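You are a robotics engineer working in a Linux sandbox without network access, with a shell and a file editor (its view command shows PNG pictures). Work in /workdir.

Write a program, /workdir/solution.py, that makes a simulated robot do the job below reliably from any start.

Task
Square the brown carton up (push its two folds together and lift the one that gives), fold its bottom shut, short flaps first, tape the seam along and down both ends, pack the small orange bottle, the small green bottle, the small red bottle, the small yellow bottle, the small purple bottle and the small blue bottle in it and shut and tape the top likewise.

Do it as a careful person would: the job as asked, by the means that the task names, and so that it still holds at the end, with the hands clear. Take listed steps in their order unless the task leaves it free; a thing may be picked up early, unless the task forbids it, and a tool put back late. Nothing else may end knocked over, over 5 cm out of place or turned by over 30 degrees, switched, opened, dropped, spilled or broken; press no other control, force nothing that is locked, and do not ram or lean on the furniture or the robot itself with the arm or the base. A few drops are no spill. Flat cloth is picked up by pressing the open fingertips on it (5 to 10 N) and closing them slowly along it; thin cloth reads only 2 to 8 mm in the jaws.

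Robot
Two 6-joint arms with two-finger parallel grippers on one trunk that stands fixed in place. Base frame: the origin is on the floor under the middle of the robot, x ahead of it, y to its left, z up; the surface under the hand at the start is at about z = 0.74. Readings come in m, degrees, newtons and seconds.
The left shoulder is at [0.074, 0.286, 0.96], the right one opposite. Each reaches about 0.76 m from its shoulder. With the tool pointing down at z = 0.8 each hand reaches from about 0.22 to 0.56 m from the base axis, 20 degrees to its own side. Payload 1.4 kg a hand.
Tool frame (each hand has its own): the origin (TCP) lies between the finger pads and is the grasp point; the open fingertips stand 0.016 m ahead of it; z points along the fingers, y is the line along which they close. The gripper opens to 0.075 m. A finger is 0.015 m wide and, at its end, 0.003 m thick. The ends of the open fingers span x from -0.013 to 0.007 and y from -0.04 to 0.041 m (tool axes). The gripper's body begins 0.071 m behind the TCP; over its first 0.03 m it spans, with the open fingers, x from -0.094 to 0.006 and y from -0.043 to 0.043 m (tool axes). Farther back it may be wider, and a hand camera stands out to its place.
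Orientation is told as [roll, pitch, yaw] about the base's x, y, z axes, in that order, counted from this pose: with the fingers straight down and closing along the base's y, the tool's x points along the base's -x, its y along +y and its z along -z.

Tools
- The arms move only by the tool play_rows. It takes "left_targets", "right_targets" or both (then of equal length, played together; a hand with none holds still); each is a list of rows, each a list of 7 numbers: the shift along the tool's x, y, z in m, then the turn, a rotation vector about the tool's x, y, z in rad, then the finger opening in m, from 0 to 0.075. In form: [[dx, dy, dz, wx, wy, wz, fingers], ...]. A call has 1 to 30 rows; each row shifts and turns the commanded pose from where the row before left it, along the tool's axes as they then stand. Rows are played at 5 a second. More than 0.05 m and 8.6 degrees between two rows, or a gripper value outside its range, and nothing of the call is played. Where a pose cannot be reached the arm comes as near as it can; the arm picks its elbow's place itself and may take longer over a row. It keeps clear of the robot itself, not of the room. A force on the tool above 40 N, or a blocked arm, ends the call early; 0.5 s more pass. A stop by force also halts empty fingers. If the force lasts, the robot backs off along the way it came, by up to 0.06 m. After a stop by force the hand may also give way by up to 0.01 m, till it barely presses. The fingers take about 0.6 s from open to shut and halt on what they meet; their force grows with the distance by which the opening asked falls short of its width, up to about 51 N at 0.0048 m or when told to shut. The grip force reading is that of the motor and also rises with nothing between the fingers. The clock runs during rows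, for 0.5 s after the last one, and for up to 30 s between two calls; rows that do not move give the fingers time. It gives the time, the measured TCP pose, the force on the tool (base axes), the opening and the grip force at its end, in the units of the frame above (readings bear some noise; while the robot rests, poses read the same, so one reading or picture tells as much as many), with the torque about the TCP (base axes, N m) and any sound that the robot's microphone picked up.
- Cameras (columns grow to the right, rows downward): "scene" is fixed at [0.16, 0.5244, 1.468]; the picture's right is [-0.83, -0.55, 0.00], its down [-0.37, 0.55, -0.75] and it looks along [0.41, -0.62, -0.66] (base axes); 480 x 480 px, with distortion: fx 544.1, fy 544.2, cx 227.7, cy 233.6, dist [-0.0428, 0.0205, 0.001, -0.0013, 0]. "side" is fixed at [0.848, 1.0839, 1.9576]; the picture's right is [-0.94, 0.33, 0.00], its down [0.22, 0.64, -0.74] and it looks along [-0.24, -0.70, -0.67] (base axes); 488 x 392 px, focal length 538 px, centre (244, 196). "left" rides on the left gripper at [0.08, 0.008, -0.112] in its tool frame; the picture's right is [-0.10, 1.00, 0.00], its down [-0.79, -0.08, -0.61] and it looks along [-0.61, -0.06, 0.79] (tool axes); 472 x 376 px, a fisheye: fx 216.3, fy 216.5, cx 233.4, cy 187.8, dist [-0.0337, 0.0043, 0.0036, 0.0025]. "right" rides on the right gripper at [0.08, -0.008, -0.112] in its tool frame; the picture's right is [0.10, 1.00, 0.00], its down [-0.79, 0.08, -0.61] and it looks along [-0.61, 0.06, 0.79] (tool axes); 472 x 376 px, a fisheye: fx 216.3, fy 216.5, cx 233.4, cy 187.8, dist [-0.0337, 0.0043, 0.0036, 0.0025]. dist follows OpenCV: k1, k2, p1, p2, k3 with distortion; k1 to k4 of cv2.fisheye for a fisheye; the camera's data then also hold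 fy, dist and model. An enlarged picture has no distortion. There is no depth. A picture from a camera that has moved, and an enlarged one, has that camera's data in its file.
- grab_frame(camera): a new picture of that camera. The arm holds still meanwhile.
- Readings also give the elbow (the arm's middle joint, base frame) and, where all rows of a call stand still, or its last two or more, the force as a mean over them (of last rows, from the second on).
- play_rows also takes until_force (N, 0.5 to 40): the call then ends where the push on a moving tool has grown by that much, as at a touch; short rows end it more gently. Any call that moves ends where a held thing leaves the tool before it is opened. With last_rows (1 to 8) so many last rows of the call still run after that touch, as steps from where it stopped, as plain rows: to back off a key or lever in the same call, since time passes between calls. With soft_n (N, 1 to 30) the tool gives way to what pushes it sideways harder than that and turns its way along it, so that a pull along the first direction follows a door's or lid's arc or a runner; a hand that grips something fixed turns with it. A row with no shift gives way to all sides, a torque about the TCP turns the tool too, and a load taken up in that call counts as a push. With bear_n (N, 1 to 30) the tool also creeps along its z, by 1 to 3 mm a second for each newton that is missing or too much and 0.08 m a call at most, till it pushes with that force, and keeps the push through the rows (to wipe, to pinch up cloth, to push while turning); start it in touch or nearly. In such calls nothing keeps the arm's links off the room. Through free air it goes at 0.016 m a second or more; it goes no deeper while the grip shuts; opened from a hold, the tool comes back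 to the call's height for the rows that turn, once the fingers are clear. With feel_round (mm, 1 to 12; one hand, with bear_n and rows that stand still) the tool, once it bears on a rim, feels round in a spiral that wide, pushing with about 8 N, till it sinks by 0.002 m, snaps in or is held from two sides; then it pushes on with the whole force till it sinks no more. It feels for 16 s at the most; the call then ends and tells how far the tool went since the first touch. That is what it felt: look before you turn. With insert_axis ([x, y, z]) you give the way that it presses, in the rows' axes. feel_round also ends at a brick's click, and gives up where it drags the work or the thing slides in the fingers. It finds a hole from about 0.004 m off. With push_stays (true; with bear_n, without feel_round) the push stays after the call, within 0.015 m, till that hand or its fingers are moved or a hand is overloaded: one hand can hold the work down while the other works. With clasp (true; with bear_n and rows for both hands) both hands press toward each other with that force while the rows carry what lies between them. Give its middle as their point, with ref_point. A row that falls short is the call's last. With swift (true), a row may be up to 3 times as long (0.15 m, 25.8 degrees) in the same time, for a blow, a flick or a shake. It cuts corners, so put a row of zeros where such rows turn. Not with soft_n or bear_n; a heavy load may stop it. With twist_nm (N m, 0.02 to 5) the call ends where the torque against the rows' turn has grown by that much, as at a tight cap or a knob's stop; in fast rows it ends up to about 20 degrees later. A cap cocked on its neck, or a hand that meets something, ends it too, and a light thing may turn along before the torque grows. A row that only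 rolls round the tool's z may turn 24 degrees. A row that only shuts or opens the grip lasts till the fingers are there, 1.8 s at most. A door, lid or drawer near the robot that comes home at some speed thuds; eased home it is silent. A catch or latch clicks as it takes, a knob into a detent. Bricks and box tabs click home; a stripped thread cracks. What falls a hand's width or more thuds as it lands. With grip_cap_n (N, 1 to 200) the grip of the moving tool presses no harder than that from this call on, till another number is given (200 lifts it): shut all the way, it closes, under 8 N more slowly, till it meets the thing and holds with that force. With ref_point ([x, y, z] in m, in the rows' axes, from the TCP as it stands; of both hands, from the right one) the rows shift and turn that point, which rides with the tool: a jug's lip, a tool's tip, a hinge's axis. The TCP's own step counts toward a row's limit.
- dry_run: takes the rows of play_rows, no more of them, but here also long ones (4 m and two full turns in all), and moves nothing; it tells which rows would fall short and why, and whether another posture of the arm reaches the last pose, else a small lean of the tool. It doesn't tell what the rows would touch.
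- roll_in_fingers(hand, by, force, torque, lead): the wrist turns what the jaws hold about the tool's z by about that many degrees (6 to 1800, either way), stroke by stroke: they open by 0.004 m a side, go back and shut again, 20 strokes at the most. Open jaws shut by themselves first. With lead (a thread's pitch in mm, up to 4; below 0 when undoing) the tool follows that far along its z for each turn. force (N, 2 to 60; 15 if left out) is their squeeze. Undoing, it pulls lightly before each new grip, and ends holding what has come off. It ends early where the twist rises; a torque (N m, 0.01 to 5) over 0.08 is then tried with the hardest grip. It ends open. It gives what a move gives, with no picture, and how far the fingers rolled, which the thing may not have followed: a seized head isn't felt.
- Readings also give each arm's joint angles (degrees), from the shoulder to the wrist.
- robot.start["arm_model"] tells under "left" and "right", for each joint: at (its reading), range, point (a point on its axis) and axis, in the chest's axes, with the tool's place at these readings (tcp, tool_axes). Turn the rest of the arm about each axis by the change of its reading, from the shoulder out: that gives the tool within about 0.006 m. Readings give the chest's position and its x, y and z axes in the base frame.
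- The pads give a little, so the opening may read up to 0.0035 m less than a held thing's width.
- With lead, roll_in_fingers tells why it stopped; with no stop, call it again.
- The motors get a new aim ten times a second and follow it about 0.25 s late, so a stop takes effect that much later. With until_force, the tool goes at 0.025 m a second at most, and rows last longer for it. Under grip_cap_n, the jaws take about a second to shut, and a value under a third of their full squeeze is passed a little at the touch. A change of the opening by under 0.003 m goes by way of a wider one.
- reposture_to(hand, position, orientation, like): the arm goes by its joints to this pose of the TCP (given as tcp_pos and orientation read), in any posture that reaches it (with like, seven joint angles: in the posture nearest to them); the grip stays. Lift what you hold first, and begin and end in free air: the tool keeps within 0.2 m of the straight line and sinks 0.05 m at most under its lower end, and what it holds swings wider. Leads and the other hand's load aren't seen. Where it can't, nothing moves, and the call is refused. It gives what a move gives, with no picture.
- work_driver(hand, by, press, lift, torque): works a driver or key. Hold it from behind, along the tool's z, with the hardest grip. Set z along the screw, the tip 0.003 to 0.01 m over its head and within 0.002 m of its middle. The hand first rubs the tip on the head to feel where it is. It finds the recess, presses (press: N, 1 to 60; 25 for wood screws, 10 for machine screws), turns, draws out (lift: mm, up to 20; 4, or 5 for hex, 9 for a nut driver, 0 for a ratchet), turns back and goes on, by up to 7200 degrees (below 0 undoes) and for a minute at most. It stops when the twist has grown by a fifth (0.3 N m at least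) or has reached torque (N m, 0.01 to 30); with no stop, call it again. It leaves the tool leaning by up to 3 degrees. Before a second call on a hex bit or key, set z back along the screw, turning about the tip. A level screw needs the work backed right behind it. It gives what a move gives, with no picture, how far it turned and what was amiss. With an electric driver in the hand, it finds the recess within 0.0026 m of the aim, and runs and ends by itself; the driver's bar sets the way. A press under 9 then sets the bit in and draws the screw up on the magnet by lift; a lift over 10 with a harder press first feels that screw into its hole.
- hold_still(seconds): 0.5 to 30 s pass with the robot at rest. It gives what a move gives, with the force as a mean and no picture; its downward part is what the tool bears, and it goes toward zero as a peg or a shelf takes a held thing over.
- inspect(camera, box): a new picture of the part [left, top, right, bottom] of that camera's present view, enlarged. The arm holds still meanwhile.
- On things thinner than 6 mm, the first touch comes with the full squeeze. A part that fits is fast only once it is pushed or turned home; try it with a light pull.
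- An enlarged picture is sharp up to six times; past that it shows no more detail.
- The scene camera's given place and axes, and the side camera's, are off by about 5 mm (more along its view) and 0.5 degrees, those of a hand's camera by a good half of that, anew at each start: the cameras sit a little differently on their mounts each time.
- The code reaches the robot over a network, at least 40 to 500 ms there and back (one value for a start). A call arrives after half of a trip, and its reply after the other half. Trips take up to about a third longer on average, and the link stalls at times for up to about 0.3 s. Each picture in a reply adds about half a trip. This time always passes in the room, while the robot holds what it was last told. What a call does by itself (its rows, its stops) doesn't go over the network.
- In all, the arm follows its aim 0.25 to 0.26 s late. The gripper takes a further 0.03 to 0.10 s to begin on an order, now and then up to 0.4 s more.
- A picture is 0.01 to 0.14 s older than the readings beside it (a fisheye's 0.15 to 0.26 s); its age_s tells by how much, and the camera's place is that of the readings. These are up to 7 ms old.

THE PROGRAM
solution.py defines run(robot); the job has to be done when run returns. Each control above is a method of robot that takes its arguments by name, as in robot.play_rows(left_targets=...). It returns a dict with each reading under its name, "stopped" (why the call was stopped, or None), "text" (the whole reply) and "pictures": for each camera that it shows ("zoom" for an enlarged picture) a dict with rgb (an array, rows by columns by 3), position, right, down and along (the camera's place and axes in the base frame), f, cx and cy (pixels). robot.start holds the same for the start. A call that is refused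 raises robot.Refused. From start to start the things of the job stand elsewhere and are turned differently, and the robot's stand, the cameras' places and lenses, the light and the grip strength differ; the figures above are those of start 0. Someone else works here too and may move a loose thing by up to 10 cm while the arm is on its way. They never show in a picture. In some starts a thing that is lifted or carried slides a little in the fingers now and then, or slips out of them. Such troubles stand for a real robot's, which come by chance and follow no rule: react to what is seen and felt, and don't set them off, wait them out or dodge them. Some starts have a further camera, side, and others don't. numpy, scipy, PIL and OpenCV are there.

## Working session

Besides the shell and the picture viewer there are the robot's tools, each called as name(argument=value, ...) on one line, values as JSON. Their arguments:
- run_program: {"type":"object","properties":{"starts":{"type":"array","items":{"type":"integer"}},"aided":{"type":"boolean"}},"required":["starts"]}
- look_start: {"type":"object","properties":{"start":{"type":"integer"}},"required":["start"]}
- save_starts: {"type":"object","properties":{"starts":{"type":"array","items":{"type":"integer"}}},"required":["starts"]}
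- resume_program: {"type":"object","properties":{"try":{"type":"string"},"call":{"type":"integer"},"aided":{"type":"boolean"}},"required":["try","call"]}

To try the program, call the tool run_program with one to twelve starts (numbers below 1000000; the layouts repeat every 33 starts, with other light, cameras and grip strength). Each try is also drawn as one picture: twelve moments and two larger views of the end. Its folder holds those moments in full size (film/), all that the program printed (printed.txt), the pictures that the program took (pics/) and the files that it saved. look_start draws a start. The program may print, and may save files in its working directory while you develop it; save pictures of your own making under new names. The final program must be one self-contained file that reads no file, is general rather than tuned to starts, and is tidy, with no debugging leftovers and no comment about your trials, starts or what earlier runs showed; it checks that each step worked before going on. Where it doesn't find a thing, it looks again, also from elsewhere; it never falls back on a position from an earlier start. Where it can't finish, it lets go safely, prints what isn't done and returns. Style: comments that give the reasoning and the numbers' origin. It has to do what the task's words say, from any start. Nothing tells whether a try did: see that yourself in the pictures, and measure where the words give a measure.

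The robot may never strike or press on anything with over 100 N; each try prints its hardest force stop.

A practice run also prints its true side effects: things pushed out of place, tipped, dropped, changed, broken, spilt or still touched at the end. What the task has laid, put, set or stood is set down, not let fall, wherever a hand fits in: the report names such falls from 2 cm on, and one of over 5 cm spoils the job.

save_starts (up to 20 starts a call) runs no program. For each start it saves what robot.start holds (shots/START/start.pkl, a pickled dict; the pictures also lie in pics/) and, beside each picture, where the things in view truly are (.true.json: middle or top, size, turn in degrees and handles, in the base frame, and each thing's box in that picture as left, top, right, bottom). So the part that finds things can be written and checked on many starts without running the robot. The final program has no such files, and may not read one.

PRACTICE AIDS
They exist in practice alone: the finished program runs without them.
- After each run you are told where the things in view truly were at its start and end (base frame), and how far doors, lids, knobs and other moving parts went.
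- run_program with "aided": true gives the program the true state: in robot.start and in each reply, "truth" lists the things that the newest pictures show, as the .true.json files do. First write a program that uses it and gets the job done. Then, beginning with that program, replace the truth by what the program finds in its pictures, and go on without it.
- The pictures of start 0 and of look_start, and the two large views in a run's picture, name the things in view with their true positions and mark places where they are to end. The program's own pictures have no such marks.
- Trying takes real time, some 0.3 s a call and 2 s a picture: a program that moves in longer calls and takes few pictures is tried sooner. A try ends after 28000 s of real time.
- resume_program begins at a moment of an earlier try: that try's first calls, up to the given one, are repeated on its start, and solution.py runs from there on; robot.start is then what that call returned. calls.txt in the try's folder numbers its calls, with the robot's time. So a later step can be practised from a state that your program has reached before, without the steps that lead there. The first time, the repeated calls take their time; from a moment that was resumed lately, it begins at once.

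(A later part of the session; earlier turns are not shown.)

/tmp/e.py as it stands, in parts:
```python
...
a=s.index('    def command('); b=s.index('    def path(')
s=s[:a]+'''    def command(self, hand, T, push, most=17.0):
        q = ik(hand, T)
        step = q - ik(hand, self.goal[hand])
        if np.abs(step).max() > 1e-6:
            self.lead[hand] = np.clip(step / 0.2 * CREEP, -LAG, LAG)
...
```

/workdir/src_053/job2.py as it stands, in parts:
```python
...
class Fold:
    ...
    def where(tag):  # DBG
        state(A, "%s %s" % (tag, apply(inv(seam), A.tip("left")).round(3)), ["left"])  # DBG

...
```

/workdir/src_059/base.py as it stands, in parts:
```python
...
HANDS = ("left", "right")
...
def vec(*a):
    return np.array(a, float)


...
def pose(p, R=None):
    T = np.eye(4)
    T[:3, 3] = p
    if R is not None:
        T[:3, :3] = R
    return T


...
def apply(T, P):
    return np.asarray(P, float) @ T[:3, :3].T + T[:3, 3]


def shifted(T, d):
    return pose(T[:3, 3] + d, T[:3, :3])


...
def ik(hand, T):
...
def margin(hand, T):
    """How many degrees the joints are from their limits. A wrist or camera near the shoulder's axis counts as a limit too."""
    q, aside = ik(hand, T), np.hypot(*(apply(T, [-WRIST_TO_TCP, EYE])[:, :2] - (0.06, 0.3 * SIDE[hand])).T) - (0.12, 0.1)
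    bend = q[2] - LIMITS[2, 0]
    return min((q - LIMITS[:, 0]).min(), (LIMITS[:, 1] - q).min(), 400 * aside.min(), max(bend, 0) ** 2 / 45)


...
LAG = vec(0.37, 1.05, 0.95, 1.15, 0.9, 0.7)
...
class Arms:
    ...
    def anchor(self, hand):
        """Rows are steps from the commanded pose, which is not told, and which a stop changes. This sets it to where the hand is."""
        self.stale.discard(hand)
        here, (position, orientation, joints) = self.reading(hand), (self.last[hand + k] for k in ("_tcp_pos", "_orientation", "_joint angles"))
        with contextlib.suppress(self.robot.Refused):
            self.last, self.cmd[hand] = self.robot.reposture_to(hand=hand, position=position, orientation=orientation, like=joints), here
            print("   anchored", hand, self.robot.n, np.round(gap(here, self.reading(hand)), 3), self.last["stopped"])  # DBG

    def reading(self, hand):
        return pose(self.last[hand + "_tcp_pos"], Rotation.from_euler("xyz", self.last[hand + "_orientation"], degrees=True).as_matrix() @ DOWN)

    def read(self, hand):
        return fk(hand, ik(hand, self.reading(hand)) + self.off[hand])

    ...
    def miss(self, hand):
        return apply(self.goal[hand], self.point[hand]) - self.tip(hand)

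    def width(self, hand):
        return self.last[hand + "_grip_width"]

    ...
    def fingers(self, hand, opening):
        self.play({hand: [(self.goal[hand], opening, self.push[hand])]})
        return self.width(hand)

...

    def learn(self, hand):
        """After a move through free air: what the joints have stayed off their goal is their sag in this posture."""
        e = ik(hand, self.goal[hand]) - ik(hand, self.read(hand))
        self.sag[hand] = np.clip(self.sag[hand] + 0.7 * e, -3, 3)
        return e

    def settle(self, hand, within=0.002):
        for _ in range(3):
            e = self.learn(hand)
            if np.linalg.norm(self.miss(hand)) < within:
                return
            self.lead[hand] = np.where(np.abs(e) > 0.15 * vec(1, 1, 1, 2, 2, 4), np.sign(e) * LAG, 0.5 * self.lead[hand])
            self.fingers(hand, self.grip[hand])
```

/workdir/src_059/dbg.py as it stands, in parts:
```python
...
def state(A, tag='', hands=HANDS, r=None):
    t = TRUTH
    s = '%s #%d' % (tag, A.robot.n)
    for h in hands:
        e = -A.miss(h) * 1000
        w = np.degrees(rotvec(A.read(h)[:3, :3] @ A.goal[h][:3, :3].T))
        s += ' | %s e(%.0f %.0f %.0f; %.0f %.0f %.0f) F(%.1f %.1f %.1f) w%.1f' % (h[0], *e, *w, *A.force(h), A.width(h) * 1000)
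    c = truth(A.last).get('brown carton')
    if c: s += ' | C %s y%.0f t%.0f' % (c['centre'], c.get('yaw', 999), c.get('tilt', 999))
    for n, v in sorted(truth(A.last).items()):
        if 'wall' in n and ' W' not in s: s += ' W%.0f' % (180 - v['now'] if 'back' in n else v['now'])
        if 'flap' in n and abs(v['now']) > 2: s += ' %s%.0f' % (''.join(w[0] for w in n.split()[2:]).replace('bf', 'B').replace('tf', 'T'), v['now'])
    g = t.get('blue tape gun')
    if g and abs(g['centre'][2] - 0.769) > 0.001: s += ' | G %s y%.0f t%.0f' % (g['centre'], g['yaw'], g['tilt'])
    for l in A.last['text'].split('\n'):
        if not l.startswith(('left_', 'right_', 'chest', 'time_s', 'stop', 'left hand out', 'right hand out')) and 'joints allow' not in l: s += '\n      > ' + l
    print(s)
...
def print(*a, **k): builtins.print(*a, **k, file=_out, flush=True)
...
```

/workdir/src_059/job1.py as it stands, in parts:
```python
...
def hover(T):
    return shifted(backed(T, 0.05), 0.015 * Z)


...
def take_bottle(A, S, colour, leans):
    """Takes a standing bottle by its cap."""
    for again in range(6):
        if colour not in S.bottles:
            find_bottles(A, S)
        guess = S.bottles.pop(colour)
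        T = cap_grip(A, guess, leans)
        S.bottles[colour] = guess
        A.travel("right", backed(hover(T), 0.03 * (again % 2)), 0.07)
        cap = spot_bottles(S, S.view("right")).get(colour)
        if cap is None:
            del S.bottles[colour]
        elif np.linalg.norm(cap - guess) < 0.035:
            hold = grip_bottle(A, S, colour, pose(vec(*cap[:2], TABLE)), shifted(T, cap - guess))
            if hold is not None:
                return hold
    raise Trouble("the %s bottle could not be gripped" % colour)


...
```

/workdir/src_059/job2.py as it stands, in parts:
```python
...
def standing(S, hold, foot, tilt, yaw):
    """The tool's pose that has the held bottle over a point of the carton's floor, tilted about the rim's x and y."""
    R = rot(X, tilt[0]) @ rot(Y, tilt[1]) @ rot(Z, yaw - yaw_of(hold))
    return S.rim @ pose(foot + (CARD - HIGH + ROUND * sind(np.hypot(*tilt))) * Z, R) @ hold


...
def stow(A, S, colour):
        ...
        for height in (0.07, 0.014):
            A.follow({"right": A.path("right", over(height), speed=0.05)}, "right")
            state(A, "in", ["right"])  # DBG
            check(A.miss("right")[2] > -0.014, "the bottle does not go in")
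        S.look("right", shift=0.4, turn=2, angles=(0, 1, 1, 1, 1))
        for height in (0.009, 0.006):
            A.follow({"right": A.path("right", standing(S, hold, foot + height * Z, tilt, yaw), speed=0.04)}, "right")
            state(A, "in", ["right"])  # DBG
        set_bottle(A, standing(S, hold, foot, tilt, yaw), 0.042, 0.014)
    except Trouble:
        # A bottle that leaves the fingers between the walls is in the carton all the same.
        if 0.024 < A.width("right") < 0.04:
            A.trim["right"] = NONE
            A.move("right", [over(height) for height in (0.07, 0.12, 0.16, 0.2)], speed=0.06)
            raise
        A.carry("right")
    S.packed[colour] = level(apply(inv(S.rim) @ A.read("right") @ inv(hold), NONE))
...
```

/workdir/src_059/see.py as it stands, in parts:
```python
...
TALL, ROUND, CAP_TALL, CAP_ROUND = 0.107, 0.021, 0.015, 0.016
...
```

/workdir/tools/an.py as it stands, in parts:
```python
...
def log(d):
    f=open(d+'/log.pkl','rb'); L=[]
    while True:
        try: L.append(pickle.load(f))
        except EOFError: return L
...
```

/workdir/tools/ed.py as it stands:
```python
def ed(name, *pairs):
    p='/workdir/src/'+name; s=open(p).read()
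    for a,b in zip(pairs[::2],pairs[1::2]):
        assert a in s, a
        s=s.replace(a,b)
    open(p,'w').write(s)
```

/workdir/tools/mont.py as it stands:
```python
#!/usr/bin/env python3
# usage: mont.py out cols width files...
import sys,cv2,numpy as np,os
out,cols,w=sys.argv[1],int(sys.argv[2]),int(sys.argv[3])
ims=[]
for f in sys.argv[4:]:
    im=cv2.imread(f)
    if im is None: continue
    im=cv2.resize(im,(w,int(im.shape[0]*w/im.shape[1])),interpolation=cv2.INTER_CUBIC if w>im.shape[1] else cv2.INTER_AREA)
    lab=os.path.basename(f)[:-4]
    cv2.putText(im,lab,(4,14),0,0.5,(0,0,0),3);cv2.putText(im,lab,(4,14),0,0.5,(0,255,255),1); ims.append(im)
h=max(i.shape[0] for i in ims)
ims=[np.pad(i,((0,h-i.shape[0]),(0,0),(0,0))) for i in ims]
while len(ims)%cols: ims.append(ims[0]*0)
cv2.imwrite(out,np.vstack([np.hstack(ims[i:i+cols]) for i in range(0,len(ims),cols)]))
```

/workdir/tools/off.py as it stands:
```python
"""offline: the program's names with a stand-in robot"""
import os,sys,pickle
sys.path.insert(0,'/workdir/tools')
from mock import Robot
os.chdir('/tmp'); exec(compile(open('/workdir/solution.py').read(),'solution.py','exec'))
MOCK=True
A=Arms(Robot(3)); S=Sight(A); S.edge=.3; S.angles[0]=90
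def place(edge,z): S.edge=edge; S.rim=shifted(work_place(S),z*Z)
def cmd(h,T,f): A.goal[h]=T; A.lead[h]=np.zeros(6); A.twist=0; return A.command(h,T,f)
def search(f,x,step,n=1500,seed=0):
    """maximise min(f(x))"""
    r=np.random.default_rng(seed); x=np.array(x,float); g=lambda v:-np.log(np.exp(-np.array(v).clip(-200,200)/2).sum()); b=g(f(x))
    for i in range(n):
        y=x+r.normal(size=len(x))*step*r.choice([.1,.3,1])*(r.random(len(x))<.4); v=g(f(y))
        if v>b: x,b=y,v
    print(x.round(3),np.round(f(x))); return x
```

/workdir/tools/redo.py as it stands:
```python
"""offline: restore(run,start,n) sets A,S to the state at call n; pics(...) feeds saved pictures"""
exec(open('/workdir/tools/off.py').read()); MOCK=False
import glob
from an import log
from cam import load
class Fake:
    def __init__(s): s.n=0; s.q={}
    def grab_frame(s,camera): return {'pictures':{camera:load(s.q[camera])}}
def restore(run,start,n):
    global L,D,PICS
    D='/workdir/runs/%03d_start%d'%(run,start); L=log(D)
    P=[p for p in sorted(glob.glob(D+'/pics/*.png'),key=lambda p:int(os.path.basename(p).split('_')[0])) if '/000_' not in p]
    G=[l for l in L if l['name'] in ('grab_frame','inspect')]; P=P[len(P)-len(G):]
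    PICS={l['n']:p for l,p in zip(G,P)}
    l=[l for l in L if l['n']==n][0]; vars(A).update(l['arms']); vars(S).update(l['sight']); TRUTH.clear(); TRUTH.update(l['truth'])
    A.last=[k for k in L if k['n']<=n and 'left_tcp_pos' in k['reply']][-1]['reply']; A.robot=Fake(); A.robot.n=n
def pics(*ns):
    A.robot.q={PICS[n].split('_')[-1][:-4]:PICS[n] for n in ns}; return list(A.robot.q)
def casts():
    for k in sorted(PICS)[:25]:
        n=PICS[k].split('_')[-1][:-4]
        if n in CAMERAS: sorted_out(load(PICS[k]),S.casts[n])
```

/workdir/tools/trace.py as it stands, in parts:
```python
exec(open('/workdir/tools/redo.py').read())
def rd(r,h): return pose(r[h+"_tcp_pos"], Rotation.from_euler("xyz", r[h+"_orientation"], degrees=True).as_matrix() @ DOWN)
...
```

```bash
cd /workdir/tools; cat > slips <<'E'
#!/usr/bin/env python3
import sys
exec(open('/workdir/tools/redo.py').read())
for d in sorted(glob.glob('/workdir/runs/%s_start*'%sys.argv[1])):
    L=[l for l in log(d) if 'left_tcp_pos' in l['reply']]
    for i,l in enumerate(L):
        s=l['reply'].get('stopped') or ''
        if 'left the tool' in s:
            h='left' if 'left hand' in s else 'right'; k=i-1
            while 0.015<L[k]['reply'][h+'_grip_width']<0.04 or 0.001<L[k]['reply'][h+'_grip_width']<0.006: k-=1
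            g=L[k+1]['reply']; r=l['reply']
            builtins.print(d.split('/')[-1],l['n'],h,'w%.0f'%(g[h+'_grip_width']*1000),'t=%.0f dt=%.1f'%(r['time_s'],r['time_s']-g['time_s']),'moved',(np.subtract(r[h+'_tcp_pos'],g[h+'_tcp_pos'])*1000).round(),s[:18])
E
chmod +x slips; ./slips '05[3-9]'; python3 - <<'E'
exec(open('/workdir/tools/redo.py').read())
for l in log('/workdir/runs/059_start21'):
    r=l['reply']
    if (600<l['n']<611 or 624<l['n']<633 or 590<l['n']<597) and l['name']=='play_rows': builtins.print(l['n'],r['right_tcp_pos'],r['right_grip_width'],r['right_grip_force'],r['right_joint angles'][1:5],l['arms']['sag']['right'].round(1))
E
```

```text
054_start7 58 right w0 t=99 dt=0.0 moved [0. 0. 0.] stopped in row 1 (
056_start22 526 right w0 t=861 dt=0.0 moved [0. 0. 0.] stopped in row 1 (
056_start5 155 left w22 t=296 dt=4.8 moved [-74. -46.  81.] stopped in row 9 (
056_start5 553 right w32 t=874 dt=2.7 moved [-2.  1. 24.] stopped in row 5 (
056_start7 629 right w32 t=1012 dt=7.9 moved [ 22. 144. 182.] stopped in row 21 
057_start1004 60 right w32 t=110 dt=2.9 moved [-0. -1. 42.] stopped in row 3 (
057_start1008 109 right w0 t=212 dt=0.0 moved [0. 0. 0.] stopped in row 8 (
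057_start1014 44 right w0 t=88 dt=0.0 moved [0. 0. 0.] stopped in row 5 (
058_start25 624 right w32 t=1193 dt=6.9 moved [ 99.  -2. 232.] stopped in row 11 
058_start31 717 right w32 t=1149 dt=13.7 moved [-150.  352.  212.] stopped in row 15 
058_start6 482 right w0 t=740 dt=0.0 moved [0. 0. 0.] stopped in row 1 (
058_start6 607 right w32 t=933 dt=6.0 moved [ 17.  20. 171.] stopped in row 11 
059_start16 422 right w31 t=714 dt=2.5 moved [ 2. -1. 25.] stopped in row 5 (
059_start16 564 right w32 t=966 dt=2.4 moved [ 3. -0. 28.] stopped in row 5 (
059_start21 632 right w42 t=1160 dt=0.0 moved [0. 0. 0.] stopped in row 11 
059_start25 105 right w32 t=200 dt=5.9 moved [-15.  -8.  25.] stopped in row 10 
059_start25 221 left w0 t=441 dt=0.0 moved [0. 0. 0.] stopped in row 1 (
059_start25 616 right w0 t=1165 dt=0.0 moved [0. 0. 0.] stopped in row 1 (
059_start7 60 right w31 t=97 dt=6.5 moved [   8. -210.  216.] stopped in row 13 
059_start8 515 right w32 t=900 dt=6.2 moved [ 47.  82. 140.] stopped in row 10 
059_start8 812 left w0 t=1352 dt=0.0 moved [0. 0. 0.] stopped in row 1 (
591 [0.5877, -0.3851, 0.9014] 0.0694 0.1 [58.1, 0.0, 36.0, 66.5] [-0.1 -1.4  0.1 -1.1  0.1  0.1]
592 [0.5944, -0.3896, 0.8726] 0.0694 0.1 [60.0, 0.0, 38.9, 61.6] [-0.1 -1.4  0.1 -1.1  0.1  0.1]
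593 [0.5888, -0.3885, 0.8628] 0.0694 0.0 [61.0, 0.0, 38.8, 62.6] [-0.  -0.5  0.3 -0.6  0.1  0.1]
594 [0.5816, -0.3868, 0.8534] 0.0694 0.1 [61.3, 0.0, 40.3, 62.9] [-0.  -0.4  0.6 -0.8  0.1  0. ]
595 [0.5982, -0.3898, 0.8745] 0.0694 0.0 [60.4, 0.0, 37.8, 61.6] [-0.  -0.4 -0.3 -1.1  0.1  0. ]
596 [0.6027, -0.3906, 0.8741] 0.0 45.9 [60.8, 0.0, 37.3, 60.7] [-0.  -0.4 -0.3 -1.1  0.1  0. ]
601 [0.5846, -0.3818, 0.8856] 0.0694 0.1 [41.6, 0.0, 72.0, 36.1] [ 0.2 -2.1 -3.   3.  -0.4  0.4]
602 [0.5751, -0.378, 0.8746] 0.0694 0.1 [41.6, 0.0, 73.8, 36.4] [ 0.4 -3.  -2.2  3.  -0.6  0.7]
603 [0.5758, -0.3766, 0.8807] 0.0694 0.1 [40.9, 0.0, 73.9, 36.4] [ 0.5 -3.  -2.6  3.  -0.7  1. ]
604 [0.5774, -0.3767, 0.8825] 0.0694 0.1 [40.9, 0.0, 73.6, 36.4] [ 0.4 -3.  -3.   3.  -0.8  1.2]
605 [0.6006, -0.3841, 0.8645] 0.0694 0.1 [45.8, 0.0, 70.0, 33.0] [ 0.4 -3.  -3.   3.  -0.8  1.2]
606 [0.5852, -0.3823, 0.8473] 0.0694 0.1 [46.0, 0.0, 72.6, 33.4] [ 0.5 -3.  -0.8  3.  -0.5  0.9]
607 [0.583, -0.3818, 0.8445] 0.0694 0.1 [46.0, 0.0, 73.1, 33.4] [ 0.5 -3.  -0.5  3.  -0.5  0.6]
608 [0.5817, -0.3818, 0.8444] 0.0694 0.0 [46.0, 0.0, 73.1, 33.7] [ 0.4 -3.  -0.4  3.  -0.6  0.3]
609 [0.5819, -0.3809, 0.8443] 0.032 59.7 [46.0, 0.0, 73.1, 33.7] [ 0.4 -3.  -0.4  3.  -0.6  0.3]
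610 [0.5783, -0.3806, 0.8581] 0.032 60.2 [45.2, 0.0, 71.0, 37.6] [ 0.4 -3.  -0.4  3.  -0.6  0.3]
625 [0.4063, 0.0069, 0.8447] 0.032 59.8 [47.2, 0.0, 67.9, 61.1] [ 1.2 -0.2 -3.   3.  -2.4  2. ]
626 [0.4064, 0.0075, 0.8435] 0.032 60.4 [47.4, 0.0, 67.9, 61.0] [ 1.2 -0.2 -3.   3.  -2.4  2. ]
627 [0.4199, 0.0152, 0.8402] 0.0316 59.0 [51.3, 0.0, 61.7, 62.9] [ 1.2 -0.2 -3.   3.  -2.4  2. ]
628 [0.4244, 0.0167, 0.8206] 0.0421 3.2 [53.8, 0.0, 61.8, 60.6] [ 1.2 -0.2 -3.   3.  -2.4  2. ]
629 [0.4276, 0.0178, 0.9186] 0.0421 2.3 [41.2, 0.0, 62.4, 64.1] [ 1.2 -0.2 -3.   3.  -2.4  2. ]
632 [0.4408, -0.1728, 0.9968] 0.0417 0.0 [7.3, 0.0, 96.6, 43.9] [ 1.2 -0.2 -3.   3.  -2.4  2. ]
```

```bash
cd /workdir; grep -n 'gripped yellow' runs/059_start21/out.txt | cut -c1-60; tools/o 59 21 '== 4pack' 250 | sed -n '/noted \[.* -2[0-9]/,/gripped yellow/p' | tail -12; cd tools; python3 - <<'E'
exec(open('/workdir/tools/redo.py').read())
for l in log('/workdir/runs/059_start21'):
    r=l['reply']
    if (586<l['n']<604) and l['name'] in('play_rows','reposture_to'):
        A.last=r; a=l['arms']
        builtins.print(l['n'],l['name'][:4],r['right_ft_force'],ik('right',a['goal']['right']).round(0),ik('right',a['cmd']['right']).round(0),ik('right',A.reading('right')).round(0),[x[:150] for x in r['text'].split('\n') if not x.startswith(('left_','right_','chest','time'))])
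E
```

```text
33:gripped yellow #79 | r e(2 1 -3; 0 -1 0) F(-0.1 0.1 -0.1)
253:gripped yellow #609 | r e(16 -2 -10; -1 -3 -0) F(0.0 -0.
 noted [ 56. -27. -.]
 spot#587 right b(-15 -24; 1.01) y(-18 -24; 1.02)
 limit right [-12. 67. 12. 88. 94. 18.]
 spot#600 right b(-33 -17; .98) y(-36 -16; .98)
gripped yellow #609 | r e(16 -2 -10; -1 -3 0) F(.0 -.2 .1) w32.0 | C [.421 .073 .804] y25 t90 bB90 W90 lB90
588 play [-3.0, 1.6, -0.4] [-12.  61.  33.  75.  94.  18.] [-8. 56. 37. 71. 94. 24.] [-10.  59.  35.  67.  94.  22.] ["right joints allow a turn about the tool's z of: [90.0, -140.0]"]
589 play [-4.2, 1.7, -1.2] [-12.  61.  33.  75.  94.  18.] [-10.  60.  34.  67.  93.  21.] [-10.  60.  34.  70.  94.  22.] ["right joints allow a turn about the tool's z of: [90.0, -140.0]"]
590 play [2.8, 0.2, -0.7] [-12.  61.  33.  75.  94.  18.] [-10.  61.  34.  70.  94.  22.] [-10.  61.  35.  70.  94.  22.] ["right joints allow a turn about the tool's z of: [90.0, -140.0]"]
591 play [-1.1, 0.3, 0.2] [-12.  61.  33.  75.  94.  18.] [-10.  58.  36.  67.  94.  22.] [-10.  58.  36.  66.  94.  22.] ["right joints allow a turn about the tool's z of: [90.0, -140.0]"]
592 play [-0.6, 0.2, 0.8] [-12.  63.  37.  68.  94.  18.] [-10.  57.  34.  66.  94.  22.] [-10.  60.  39.  62.  94.  21.] ["right joints allow a turn about the tool's z of: [90.0, -140.0]"]
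593 play [-0.1, -0.2, 0.0] [-12.  63.  37.  68.  94.  18.] [-10.  61.  40.  60.  94.  21.] [-10.  61.  39.  63.  94.  22.] ["right joints allow a turn about the tool's z of: [90.0, -140.0]"]
594 play [0.4, 0.7, 0.3] [-12.  63.  37.  68.  94.  18.] [-10.  62.  40.  63.  94.  22.] [-10.  61.  40.  63.  94.  22.] ["right joints allow a turn about the tool's z of: [90.0, -140.0]"]
595 play [-2.9, 1.0, 0.4] [-12.  63.  37.  68.  94.  18.] [-10.  62.  41.  62.  94.  22.] [-10.  60.  38.  62.  94.  22.] ["right joints allow a turn about the tool's z of: [90.0, -140.0]"]
596 play [1.5, 0.4, 3.7] [-12.  63.  37.  68.  94.  18.] [-10.  61.  38.  60.  94.  21.] [-10.  61.  37.  61.  94.  22.] ["right joints allow a turn about the tool's z of: [90.0, -140.0]"]
597 play [-0.1, -0.1, 0.6] [-12.  63.  37.  68.  94.  18.] [-10.  61.  38.  60.  94.  21.] [-10.  61.  37.  61.  94.  22.] ["right joints allow a turn about the tool's z of: [90.0, -140.0]"]
598 play [-17.1, 2.7, -6.1] [-12.  67.  12.  88.  94.  18.] [-10.  61.  38.  60.  94.  21.] [-10.  62.  28.  68.  94.  22.] ["right joints allow a turn about the tool's z of: [90.0, 0.0]"]
599 play [3.2, -0.7, 0.8] [-10.  42.  56.  63.  97.  21.] [-9. 64. 16. 82. 94. 22.] [-8. 43. 62. 45. 98. 24.] ["right joints allow a turn about the tool's z of: [90.0, -140.0]"]
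601 play [0.9, 0.9, 1.0] [-10.  41.  71.  48.  97.  21.] [-8. 39. 58. 55. 98. 25.] [-8. 42. 72. 36. 98. 24.] ["right joints allow a turn about the tool's z of: [90.0, -140.0]"]
602 play [2.5, -0.4, -1.2] [-10.  41.  71.  48.  97.  21.] [-8. 39. 71. 44. 97. 25.] [-8. 42. 74. 36. 98. 24.] ["right joints allow a turn about the tool's z of: [90.0, -140.0]"]
603 play [-0.1, -0.2, -1.1] [-10.  41.  71.  48.  97.  21.] [-7. 36. 72. 47. 97. 25.] [-8. 41. 74. 36. 97. 24.] ["right joints allow a turn about the tool's z of: [90.0, -140.0]"]
```

```bash
cd /workdir/tools; cat > settles <<'E'
#!/usr/bin/env python3
import sys
exec(open('/workdir/tools/redo.py').read())
np.set_printoptions(precision=2)
for d in sorted(glob.glob('/workdir/runs/%s_start*'%sys.argv[1])):
    L=[l for l in log(d) if l['name']=='play_rows']; out=[]
    for h in HANDS:
        fin=[]; bands=[[] for _ in range(6)]; big=[]
        def st(l):
            A.last=l['reply']; a=l['arms']; A.off=a['off']; T=a['cmd'][h]
            for r in l['args'].get(h+'_targets',[]): T=T@pose(r[:3],Rotation.from_rotvec(r[3:6]).as_matrix())
            return ik(h,T), ik(h,A.reading(h)), np.linalg.norm(apply(a['goal'][h],a['point'][h])-apply(A.read(h),a['point'][h])), ik(h,a['goal'][h])-ik(h,A.read(h))
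        def iss(i):
            l,p=L[i],L[i-1]
            return list(l['args'])==[h+'_targets'] and len(l['args'][h+'_targets'])==1 and np.allclose(l['arms']['goal'][h],p['arms']['goal'][h]) and l['arms']['grip']==p['arms']['grip'] and not l['arms']['push'][h].any() and not p['arms']['push'][h].any()
        for i in range(1,len(L)-1):
            if iss(i):
                c0,q0,m0,e0=st(L[i-1]); c1,q1,m1,e1=st(L[i])
                rev=(L[i]['arms']['lead'][h]*L[i-1]['arms']['lead'][h]<-0.9*LAG**2)&(np.abs(q1-q0)>0.15)
                for j in np.flatnonzero(rev): bands[j].append((abs(c1[j]-c0[j])-abs(q1[j]-q0[j]))/2)
                if not iss(i+1): fin.append(m1)
            elif len(L[i]['args'].get(h+'_targets',[]))>9 and not L[i]['arms']['push'][h].any() and not L[i]['arms']['trim'][h].any() and not L[i]['reply']['stopped'] and len(L[i]['args'][h+'_targets'])<29: big.append(np.abs(st(L[i])[3]).max())
        fin=np.array(fin)*1000
        out.append('%s n%d %.1f/%.1f/%.0f B%s e %.1f/%.1f'%(h[0],len(fin),np.median(fin),np.percentile(fin,90),fin.max(),np.array([np.median(b) if b else -1 for b in bands]),np.percentile(big,95),max(big)) if len(fin) else '')
    builtins.print(d.split('start')[-1],*out)
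E
chmod +x settles; ./settles '059'; ./settles 058
```

```text
14 l n20 1.6/3.1/9 B[0.37 0.99 0.82 0.93 0.9  0.84] e 1.5/1.6 r n21 1.7/3.9/7 B[ 0.32  1.26  0.86  1.02  0.94 -1.  ] e 1.4/1.6
15 l n25 1.8/2.7/5 B[ 0.32  0.9   0.83  0.88  0.78 -1.  ] e 1.7/1.9 r n27 1.8/4.8/7 B[ 0.33  0.99  0.8   0.92 -1.   -1.  ] e 1.3/1.5
16 l n14 1.6/2.2/4 B[ 0.32 -1.    0.72  0.91  0.88 -1.  ] e 1.5/1.8 r n22 1.7/2.9/4 B[ 0.34  0.77  0.85  1.09  0.88 -1.  ] e 1.4/1.6
19 l n12 1.5/3.0/4 B[ 0.26  1.01 -1.    1.03  0.77 -1.  ] e 1.3/1.9 r n20 1.5/2.5/6 B[ 0.33  1.07  0.8   0.98  0.9  -1.  ] e 1.6/21.8
21 l n9 1.5/2.0/3 B[ 0.32 -1.    0.94  1.07 -1.   -1.  ] e 1.3/1.3 r n25 3.0/18.6/28 B[0.33 1.04 0.8  0.98 0.88 0.84] e 420.9/421.8
25 l n20 1.9/3.0/6 B[ 0.32 -1.    0.83  1.04  0.74 -1.  ] e 1.4/1.6 r n28 1.4/4.5/8 B[ 0.27  1.05  0.75  0.91 -1.   -1.  ] e 1.2/2.1
7  r n5 2.1/3.7/4 B[ 0.3  -1.    0.74  1.12 -1.   -1.  ] e 0.9/1.0
8 l n16 2.1/3.1/4 B[ 0.25  0.78  0.72  1.03  0.83 -1.  ] e 1.4/2.8 r n26 1.8/4.9/11 B[ 0.27  0.63  0.83  1.1   0.95 -1.  ] e 2.2/2.4
11 l n15 2.0/2.4/3 B[0.32 0.92 0.71 0.93 0.73 0.61] e 1.4/2.7 r n22 2.1/5.3/28 B[0.3  0.86 0.82 0.92 0.87 0.45] e 1.5/9.7
13 l n13 1.4/2.2/3 B[ 0.32  0.86  0.7   1.16  0.71 -1.  ] e 1.3/3.0 r n23 1.3/2.6/5 B[ 0.27  1.02  0.83  1.14  0.86 -1.  ] e 1.6/2.0
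14 l n24 1.8/2.7/5 B[ 0.31  0.97  0.78  0.98  0.83 -1.  ] e 1.4/1.9 r n21 1.5/3.3/6 B[ 0.34  0.95  0.87  1.01  0.88 -1.  ] e 1.7/2.9
18 l n12 1.7/2.8/5 B[ 0.29  0.97  1.05  1.15  0.89 -1.  ] e 1.4/1.6 r n26 1.7/3.5/4 B[ 0.37  0.9   0.89  1.08  0.81 -1.  ] e 1.6/3.0
21 l n3 3.3/4.1/4 B[-1.   -1.   -1.    0.97 -1.   -1.  ] e 1.4/1.8 r n14 1.9/4.6/5 B[ 0.25  1.    0.65  0.99  0.91 -1.  ] e 1.3/1.4
24 l n22 1.5/2.8/5 B[ 0.28  0.93  0.87  1.05  0.84 -1.  ] e 1.3/1.8 r n26 1.7/4.8/5 B[ 0.28  0.71  0.82  1.03  0.84 -1.  ] e 1.5/1.8
25 l n30 1.7/38.7/71 B[ 0.27  1.05  0.83  1.11  0.85 -1.  ] e 1.4/13.1 r n34 1.9/5.7/10 B[ 0.29  1.11  1.04  1.09  0.84 -1.  ] e 1.5/2.0
27 l n17 1.7/2.4/3 B[ 0.27  1.14  0.83  0.92 -1.    0.48] e 1.5/1.8 r n25 1.6/2.4/7 B[ 0.33  0.73  0.94  1.13 -1.   -1.  ] e 1.5/2.6
30 l n15 1.7/3.5/4 B[-1.    1.07  0.64  0.97  0.72  0.59] e 1.4/1.5 r n26 1.7/4.0/7 B[ 0.35 -1.    0.89  1.05  0.79 -1.  ] e 1.4/1.6
31 l n20 1.7/2.6/3 B[0.32 1.05 0.84 0.95 0.93 0.81] e 1.2/21.2 r n33 1.9/3.2/7 B[ 0.29  1.05  0.87  1.02  0.75 -1.  ] e 1.7/2.2
4 l n23 1.7/4.5/5 B[ 0.27  0.92  0.74  1.06  0.84 -1.  ] e 1.4/2.1 r n18 1.6/3.5/8 B[ 0.28  1.02  0.75  1.03  0.88 -1.  ] e 1.5/4.5
6 l n15 1.9/2.3/3 B[ 0.25  0.91  0.82  1.02  0.86 -1.  ] e 1.7/4.6 r n28 1.7/2.5/8 B[0.32 0.87 0.83 0.99 0.94 0.67] e 1.5/4.4
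```

```bash
cd /workdir/tools; python3 - <<'E'
from ed import ed
ed('base.py', '''    def learn(self, hand):
        """After a move through free air: what the joints have stayed off their goal is their sag in this posture."""
        e = ik(hand, self.goal[hand]) - ik(hand, self.read(hand))
        self.sag[hand] = np.clip(self.sag[hand] + 0.7 * e, -3, 3)
        return e

    def settle(self, hand, within=0.002):
        for _ in range(3):
            e = self.learn(hand)
            if np.linalg.norm(self.miss(hand)) < within:
                return
            self.lead[hand] = np.where(np.abs(e) > 0.15 * vec(1, 1, 1, 2, 2, 4), np.sign(e) * LAG, 0.5 * self.lead[hand])
''', '''    def behind(self, hand):
        return ik(hand, self.goal[hand]) - ik(hand, self.read(hand))

    def learn(self, hand):
        """After a move through free air: what the joints have stayed off their goal is their sag in this posture."""
        # Sag and friction leave 2 degrees. Twice that means that the robot has cut a row short, as it does near its limits.
        if np.abs(self.behind(hand)).max() > 4:
            self.anchor(hand)
            self.fingers(hand, self.grip[hand])
        self.sag[hand] = np.clip(self.sag[hand] + 0.7 * self.behind(hand), -3, 3)

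    def settle(self, hand, within=0.002):
        for slack in (1, 1, 1, 2, 2):
            self.learn(hand)
            if np.linalg.norm(self.miss(hand)) < slack * within:
                return
            e = self.behind(hand)
            self.lead[hand] = np.where(np.abs(e) > 0.15 * vec(1, 1, 1, 2, 2, 4), 0.85 * np.sign(e) * LAG, 0.5 * self.lead[hand])
''')
ed('job1.py', '''        elif np.linalg.norm(cap - guess) < 0.035:
''', '''        elif np.linalg.norm(cap - guess) < 0.035 and (again or margin("right", hover(shifted(T, cap - guess))) > 4):
''')
ed('job2.py', 'standing(S, hold, foot, tilt, yaw), 0.042, 0.014)', 'standing(S, hold, foot, tilt, yaw), 2 * ROUND + 0.005, 0.014)')
E
cd ..; tools/o 59 7 'left the tool' 200 | head -34
```

```text
!! 60 stopped in row 13 (right hand): the held thing left the tool; the commanded pose is now the measured one [] [.1641 .0698]
Trouble: the held thing left the tool.
end #60 | l e(-0 0 0; 0 0 0) F(-.6 .2 -.5) w75.2 | r e(-0 0 0; 0 0 0) F(-1.4 1.3 -1.2) | C [.516 .222 .742] y-89 t0 W2
 > heard: thud
 anchored left 67 [. .1] None
 anchored right 69 [.001 .141] None
 refind None .97 .97
 look#71 s q0.97 K(.454 .161 .745; -89) 2 0 0 2 0 err(-1 -4 0; 0)
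 look#76 slr q0.96 K(.454 .161 .745; -89) 2 0 0 2 0 err(-0 -4 -1; 0) [ .8 -.5 .1 .6 .2 -1.7] [-.9 .5 .1 .7 -.1 -.9]
 spot#78 right r(-3 -1; 1.02) g(-6 -1; 1.02) p(-6 -5; 1.02)
 spot#79 scene g(-1 -3; 1.03) b(-1 -4; 1.02) p(-1 -4; .94) y(-1 -6; .97)
 spot#81 right r(-6 -8; 1.01) g(-7 -8; .99)
 spot#82 scene g(-1 -3; 1.03) r(-2 -5; 1.00) b(-1 -3; 1.02) p(-1 -4; .95) y(-1 -5; .98)
 spot#84 right r(-3 -6; 1.01) g(-7 -5; 1.06) p(-8 -11; 1.02) y(-9 -12; 1.02)
 spot#85 scene g(-1 -3; 1.03) r(-2 -4; 1.01) b(-1 -4; 1.02) p(-1 -4; .95) y(-1 -6; .97)
 spot#87 right r(-4 5; 1.03) g(-7 4; 1.03) p(-6 -3; 1.02) y(-10 -5; 1.03)
 spot#88 scene g(-1 -3; 1.03) b(-1 -3; 1.02) p(-1 -4; .95) y(-1 -6; .97)
 spot#90 right r(-5 3; 1.02) g(-8 2; 1.02) p(-7 -4; 1.03) y(-4 -4; 1.01)
 spot#91 scene g(-1 -3; 1.01) b(-1 -3; 1.02) p(-1 -3; .95) y(-1 -6; .97)
 lying orange [ .751 -.259] 153 .42 [.65 -.226 .761]
 lying orange [ .657 -.225] -17 .46 [.65 -.226 .761]
 lying orange [ .671 -.223] -18 .47 [.65 -.226 .761]
 lying orange [ .663 -.23 ] -9 .51 [.65 -.226 .761]
 lying orange [ .417 -.237] -153 .42 [.65 -.226 .761]
Trouble: the orange bottle is not to be seen.
end #91 | l e(3 -2 1; 0 0 0) F(-1.1 .9 -.2) w75.2 | r e(-2 0 1; 0 0 0) F(-2.3 -.8 -1.2) w75.2 | C [.516 .222 .742] y-89 t0 W2
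 refind None .97 .97
 look#100 s q0.97 K(.454 .162 .746; -89) 2 0 0 3 0 err(-1 -4 0; 0)
 look#105 slr q0.97 K(.454 .161 .746; -89) 2 0 0 3 0 err(-0 -4 0; 0) [ .9 -.4 .1 .6 .4 -1.7] [-1. .5 . .7 -.2 -.9]
 spot#107 right r(-3 -1; 1.02) g(-6 -1; 1.02) p(-6 -6; 1.03)
 spot#108 scene g(-1 -3; 1.02) b(-1 -3; 1.02) p(-1 -3; .94) y(-1 -5; .98)
 spot#110 right r(-6 -8; 1.01) g(-7 -8; 1.00)
 spot#111 scene g(-1 -3; 1.03) r(-2 -4; 1.01) b(-1 -4; 1.01) p(-0 -4; .94) y(-1 -5; .98)
 spot#113 right r(-2 -6; 1.01) g(-4 -6; 1.02) p(-6 -10; 1.01) y(-9 -13; 1.02)
```

```bash
cd /workdir; d=runs/059_start7/pics; ls $d | grep png | sed -n 28,50p | tr '\n' ' '; cd tools; python3 - <<'E'
exec(open('/workdir/tools/redo.py').read())
restore(59,7,91)
os.system('python3 mont.py ../v/a.png 3 470 '+' '.join(PICS[n] for n in (78,79,81,84,87,90)))
E
```

```text
094_right.png 095_left.png 096_right.png 097_scene.png 099_right.png 100_scene.png 102_right.png 103_scene.png 105_right.png 106_scene.png 108_right.png 109_scene.png 110_zoom.png 111_left.png 112_right.png 119_scene.png 123_scene.png 124_left.png 125_right.png 126_left.png 127_right.png 128_scene.png 130_right.png 
python3.13: can't open file '/tmp/mont.py': [Errno 2] No such file or directory
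```

View /workdir/v/a.png

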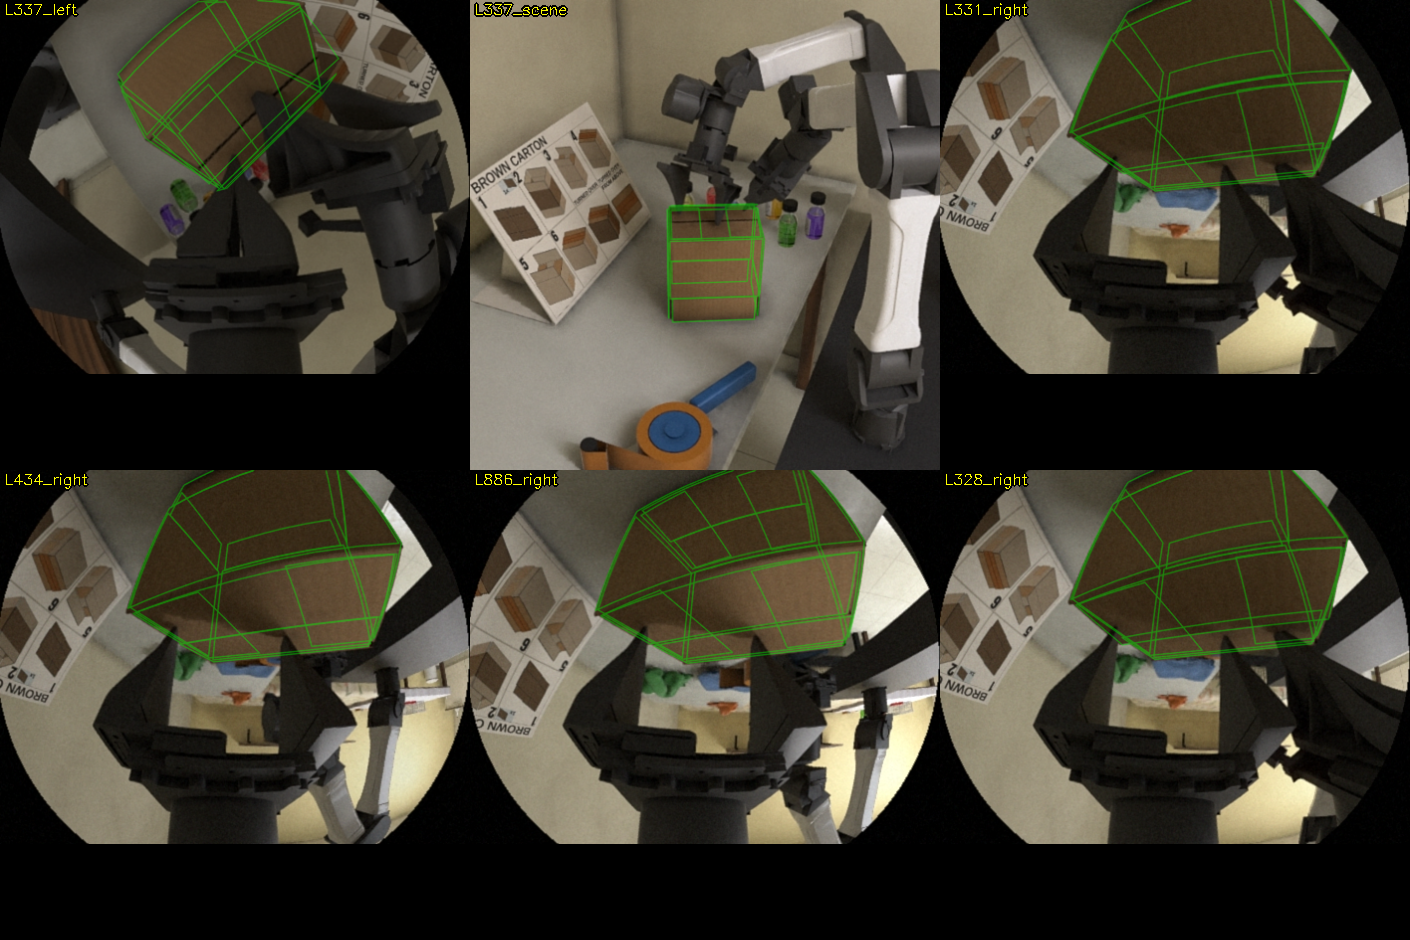

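```bash
cd /workdir; cat >> tools/redo.py <<'E'
def mont(ns,cols=3,w=470): os.system('python3 /workdir/tools/mont.py /workdir/v/a.png %d %d '%(cols,w)+' '.join(PICS[n] if not isinstance(n,str) else n for n in ns))
E
cd tools; python3 - <<'E'
exec(open('/workdir/tools/redo.py').read())
restore(59,7,91); mont((78,79,81,84,87,90),3,420)
E
```

```text
(no output)
```

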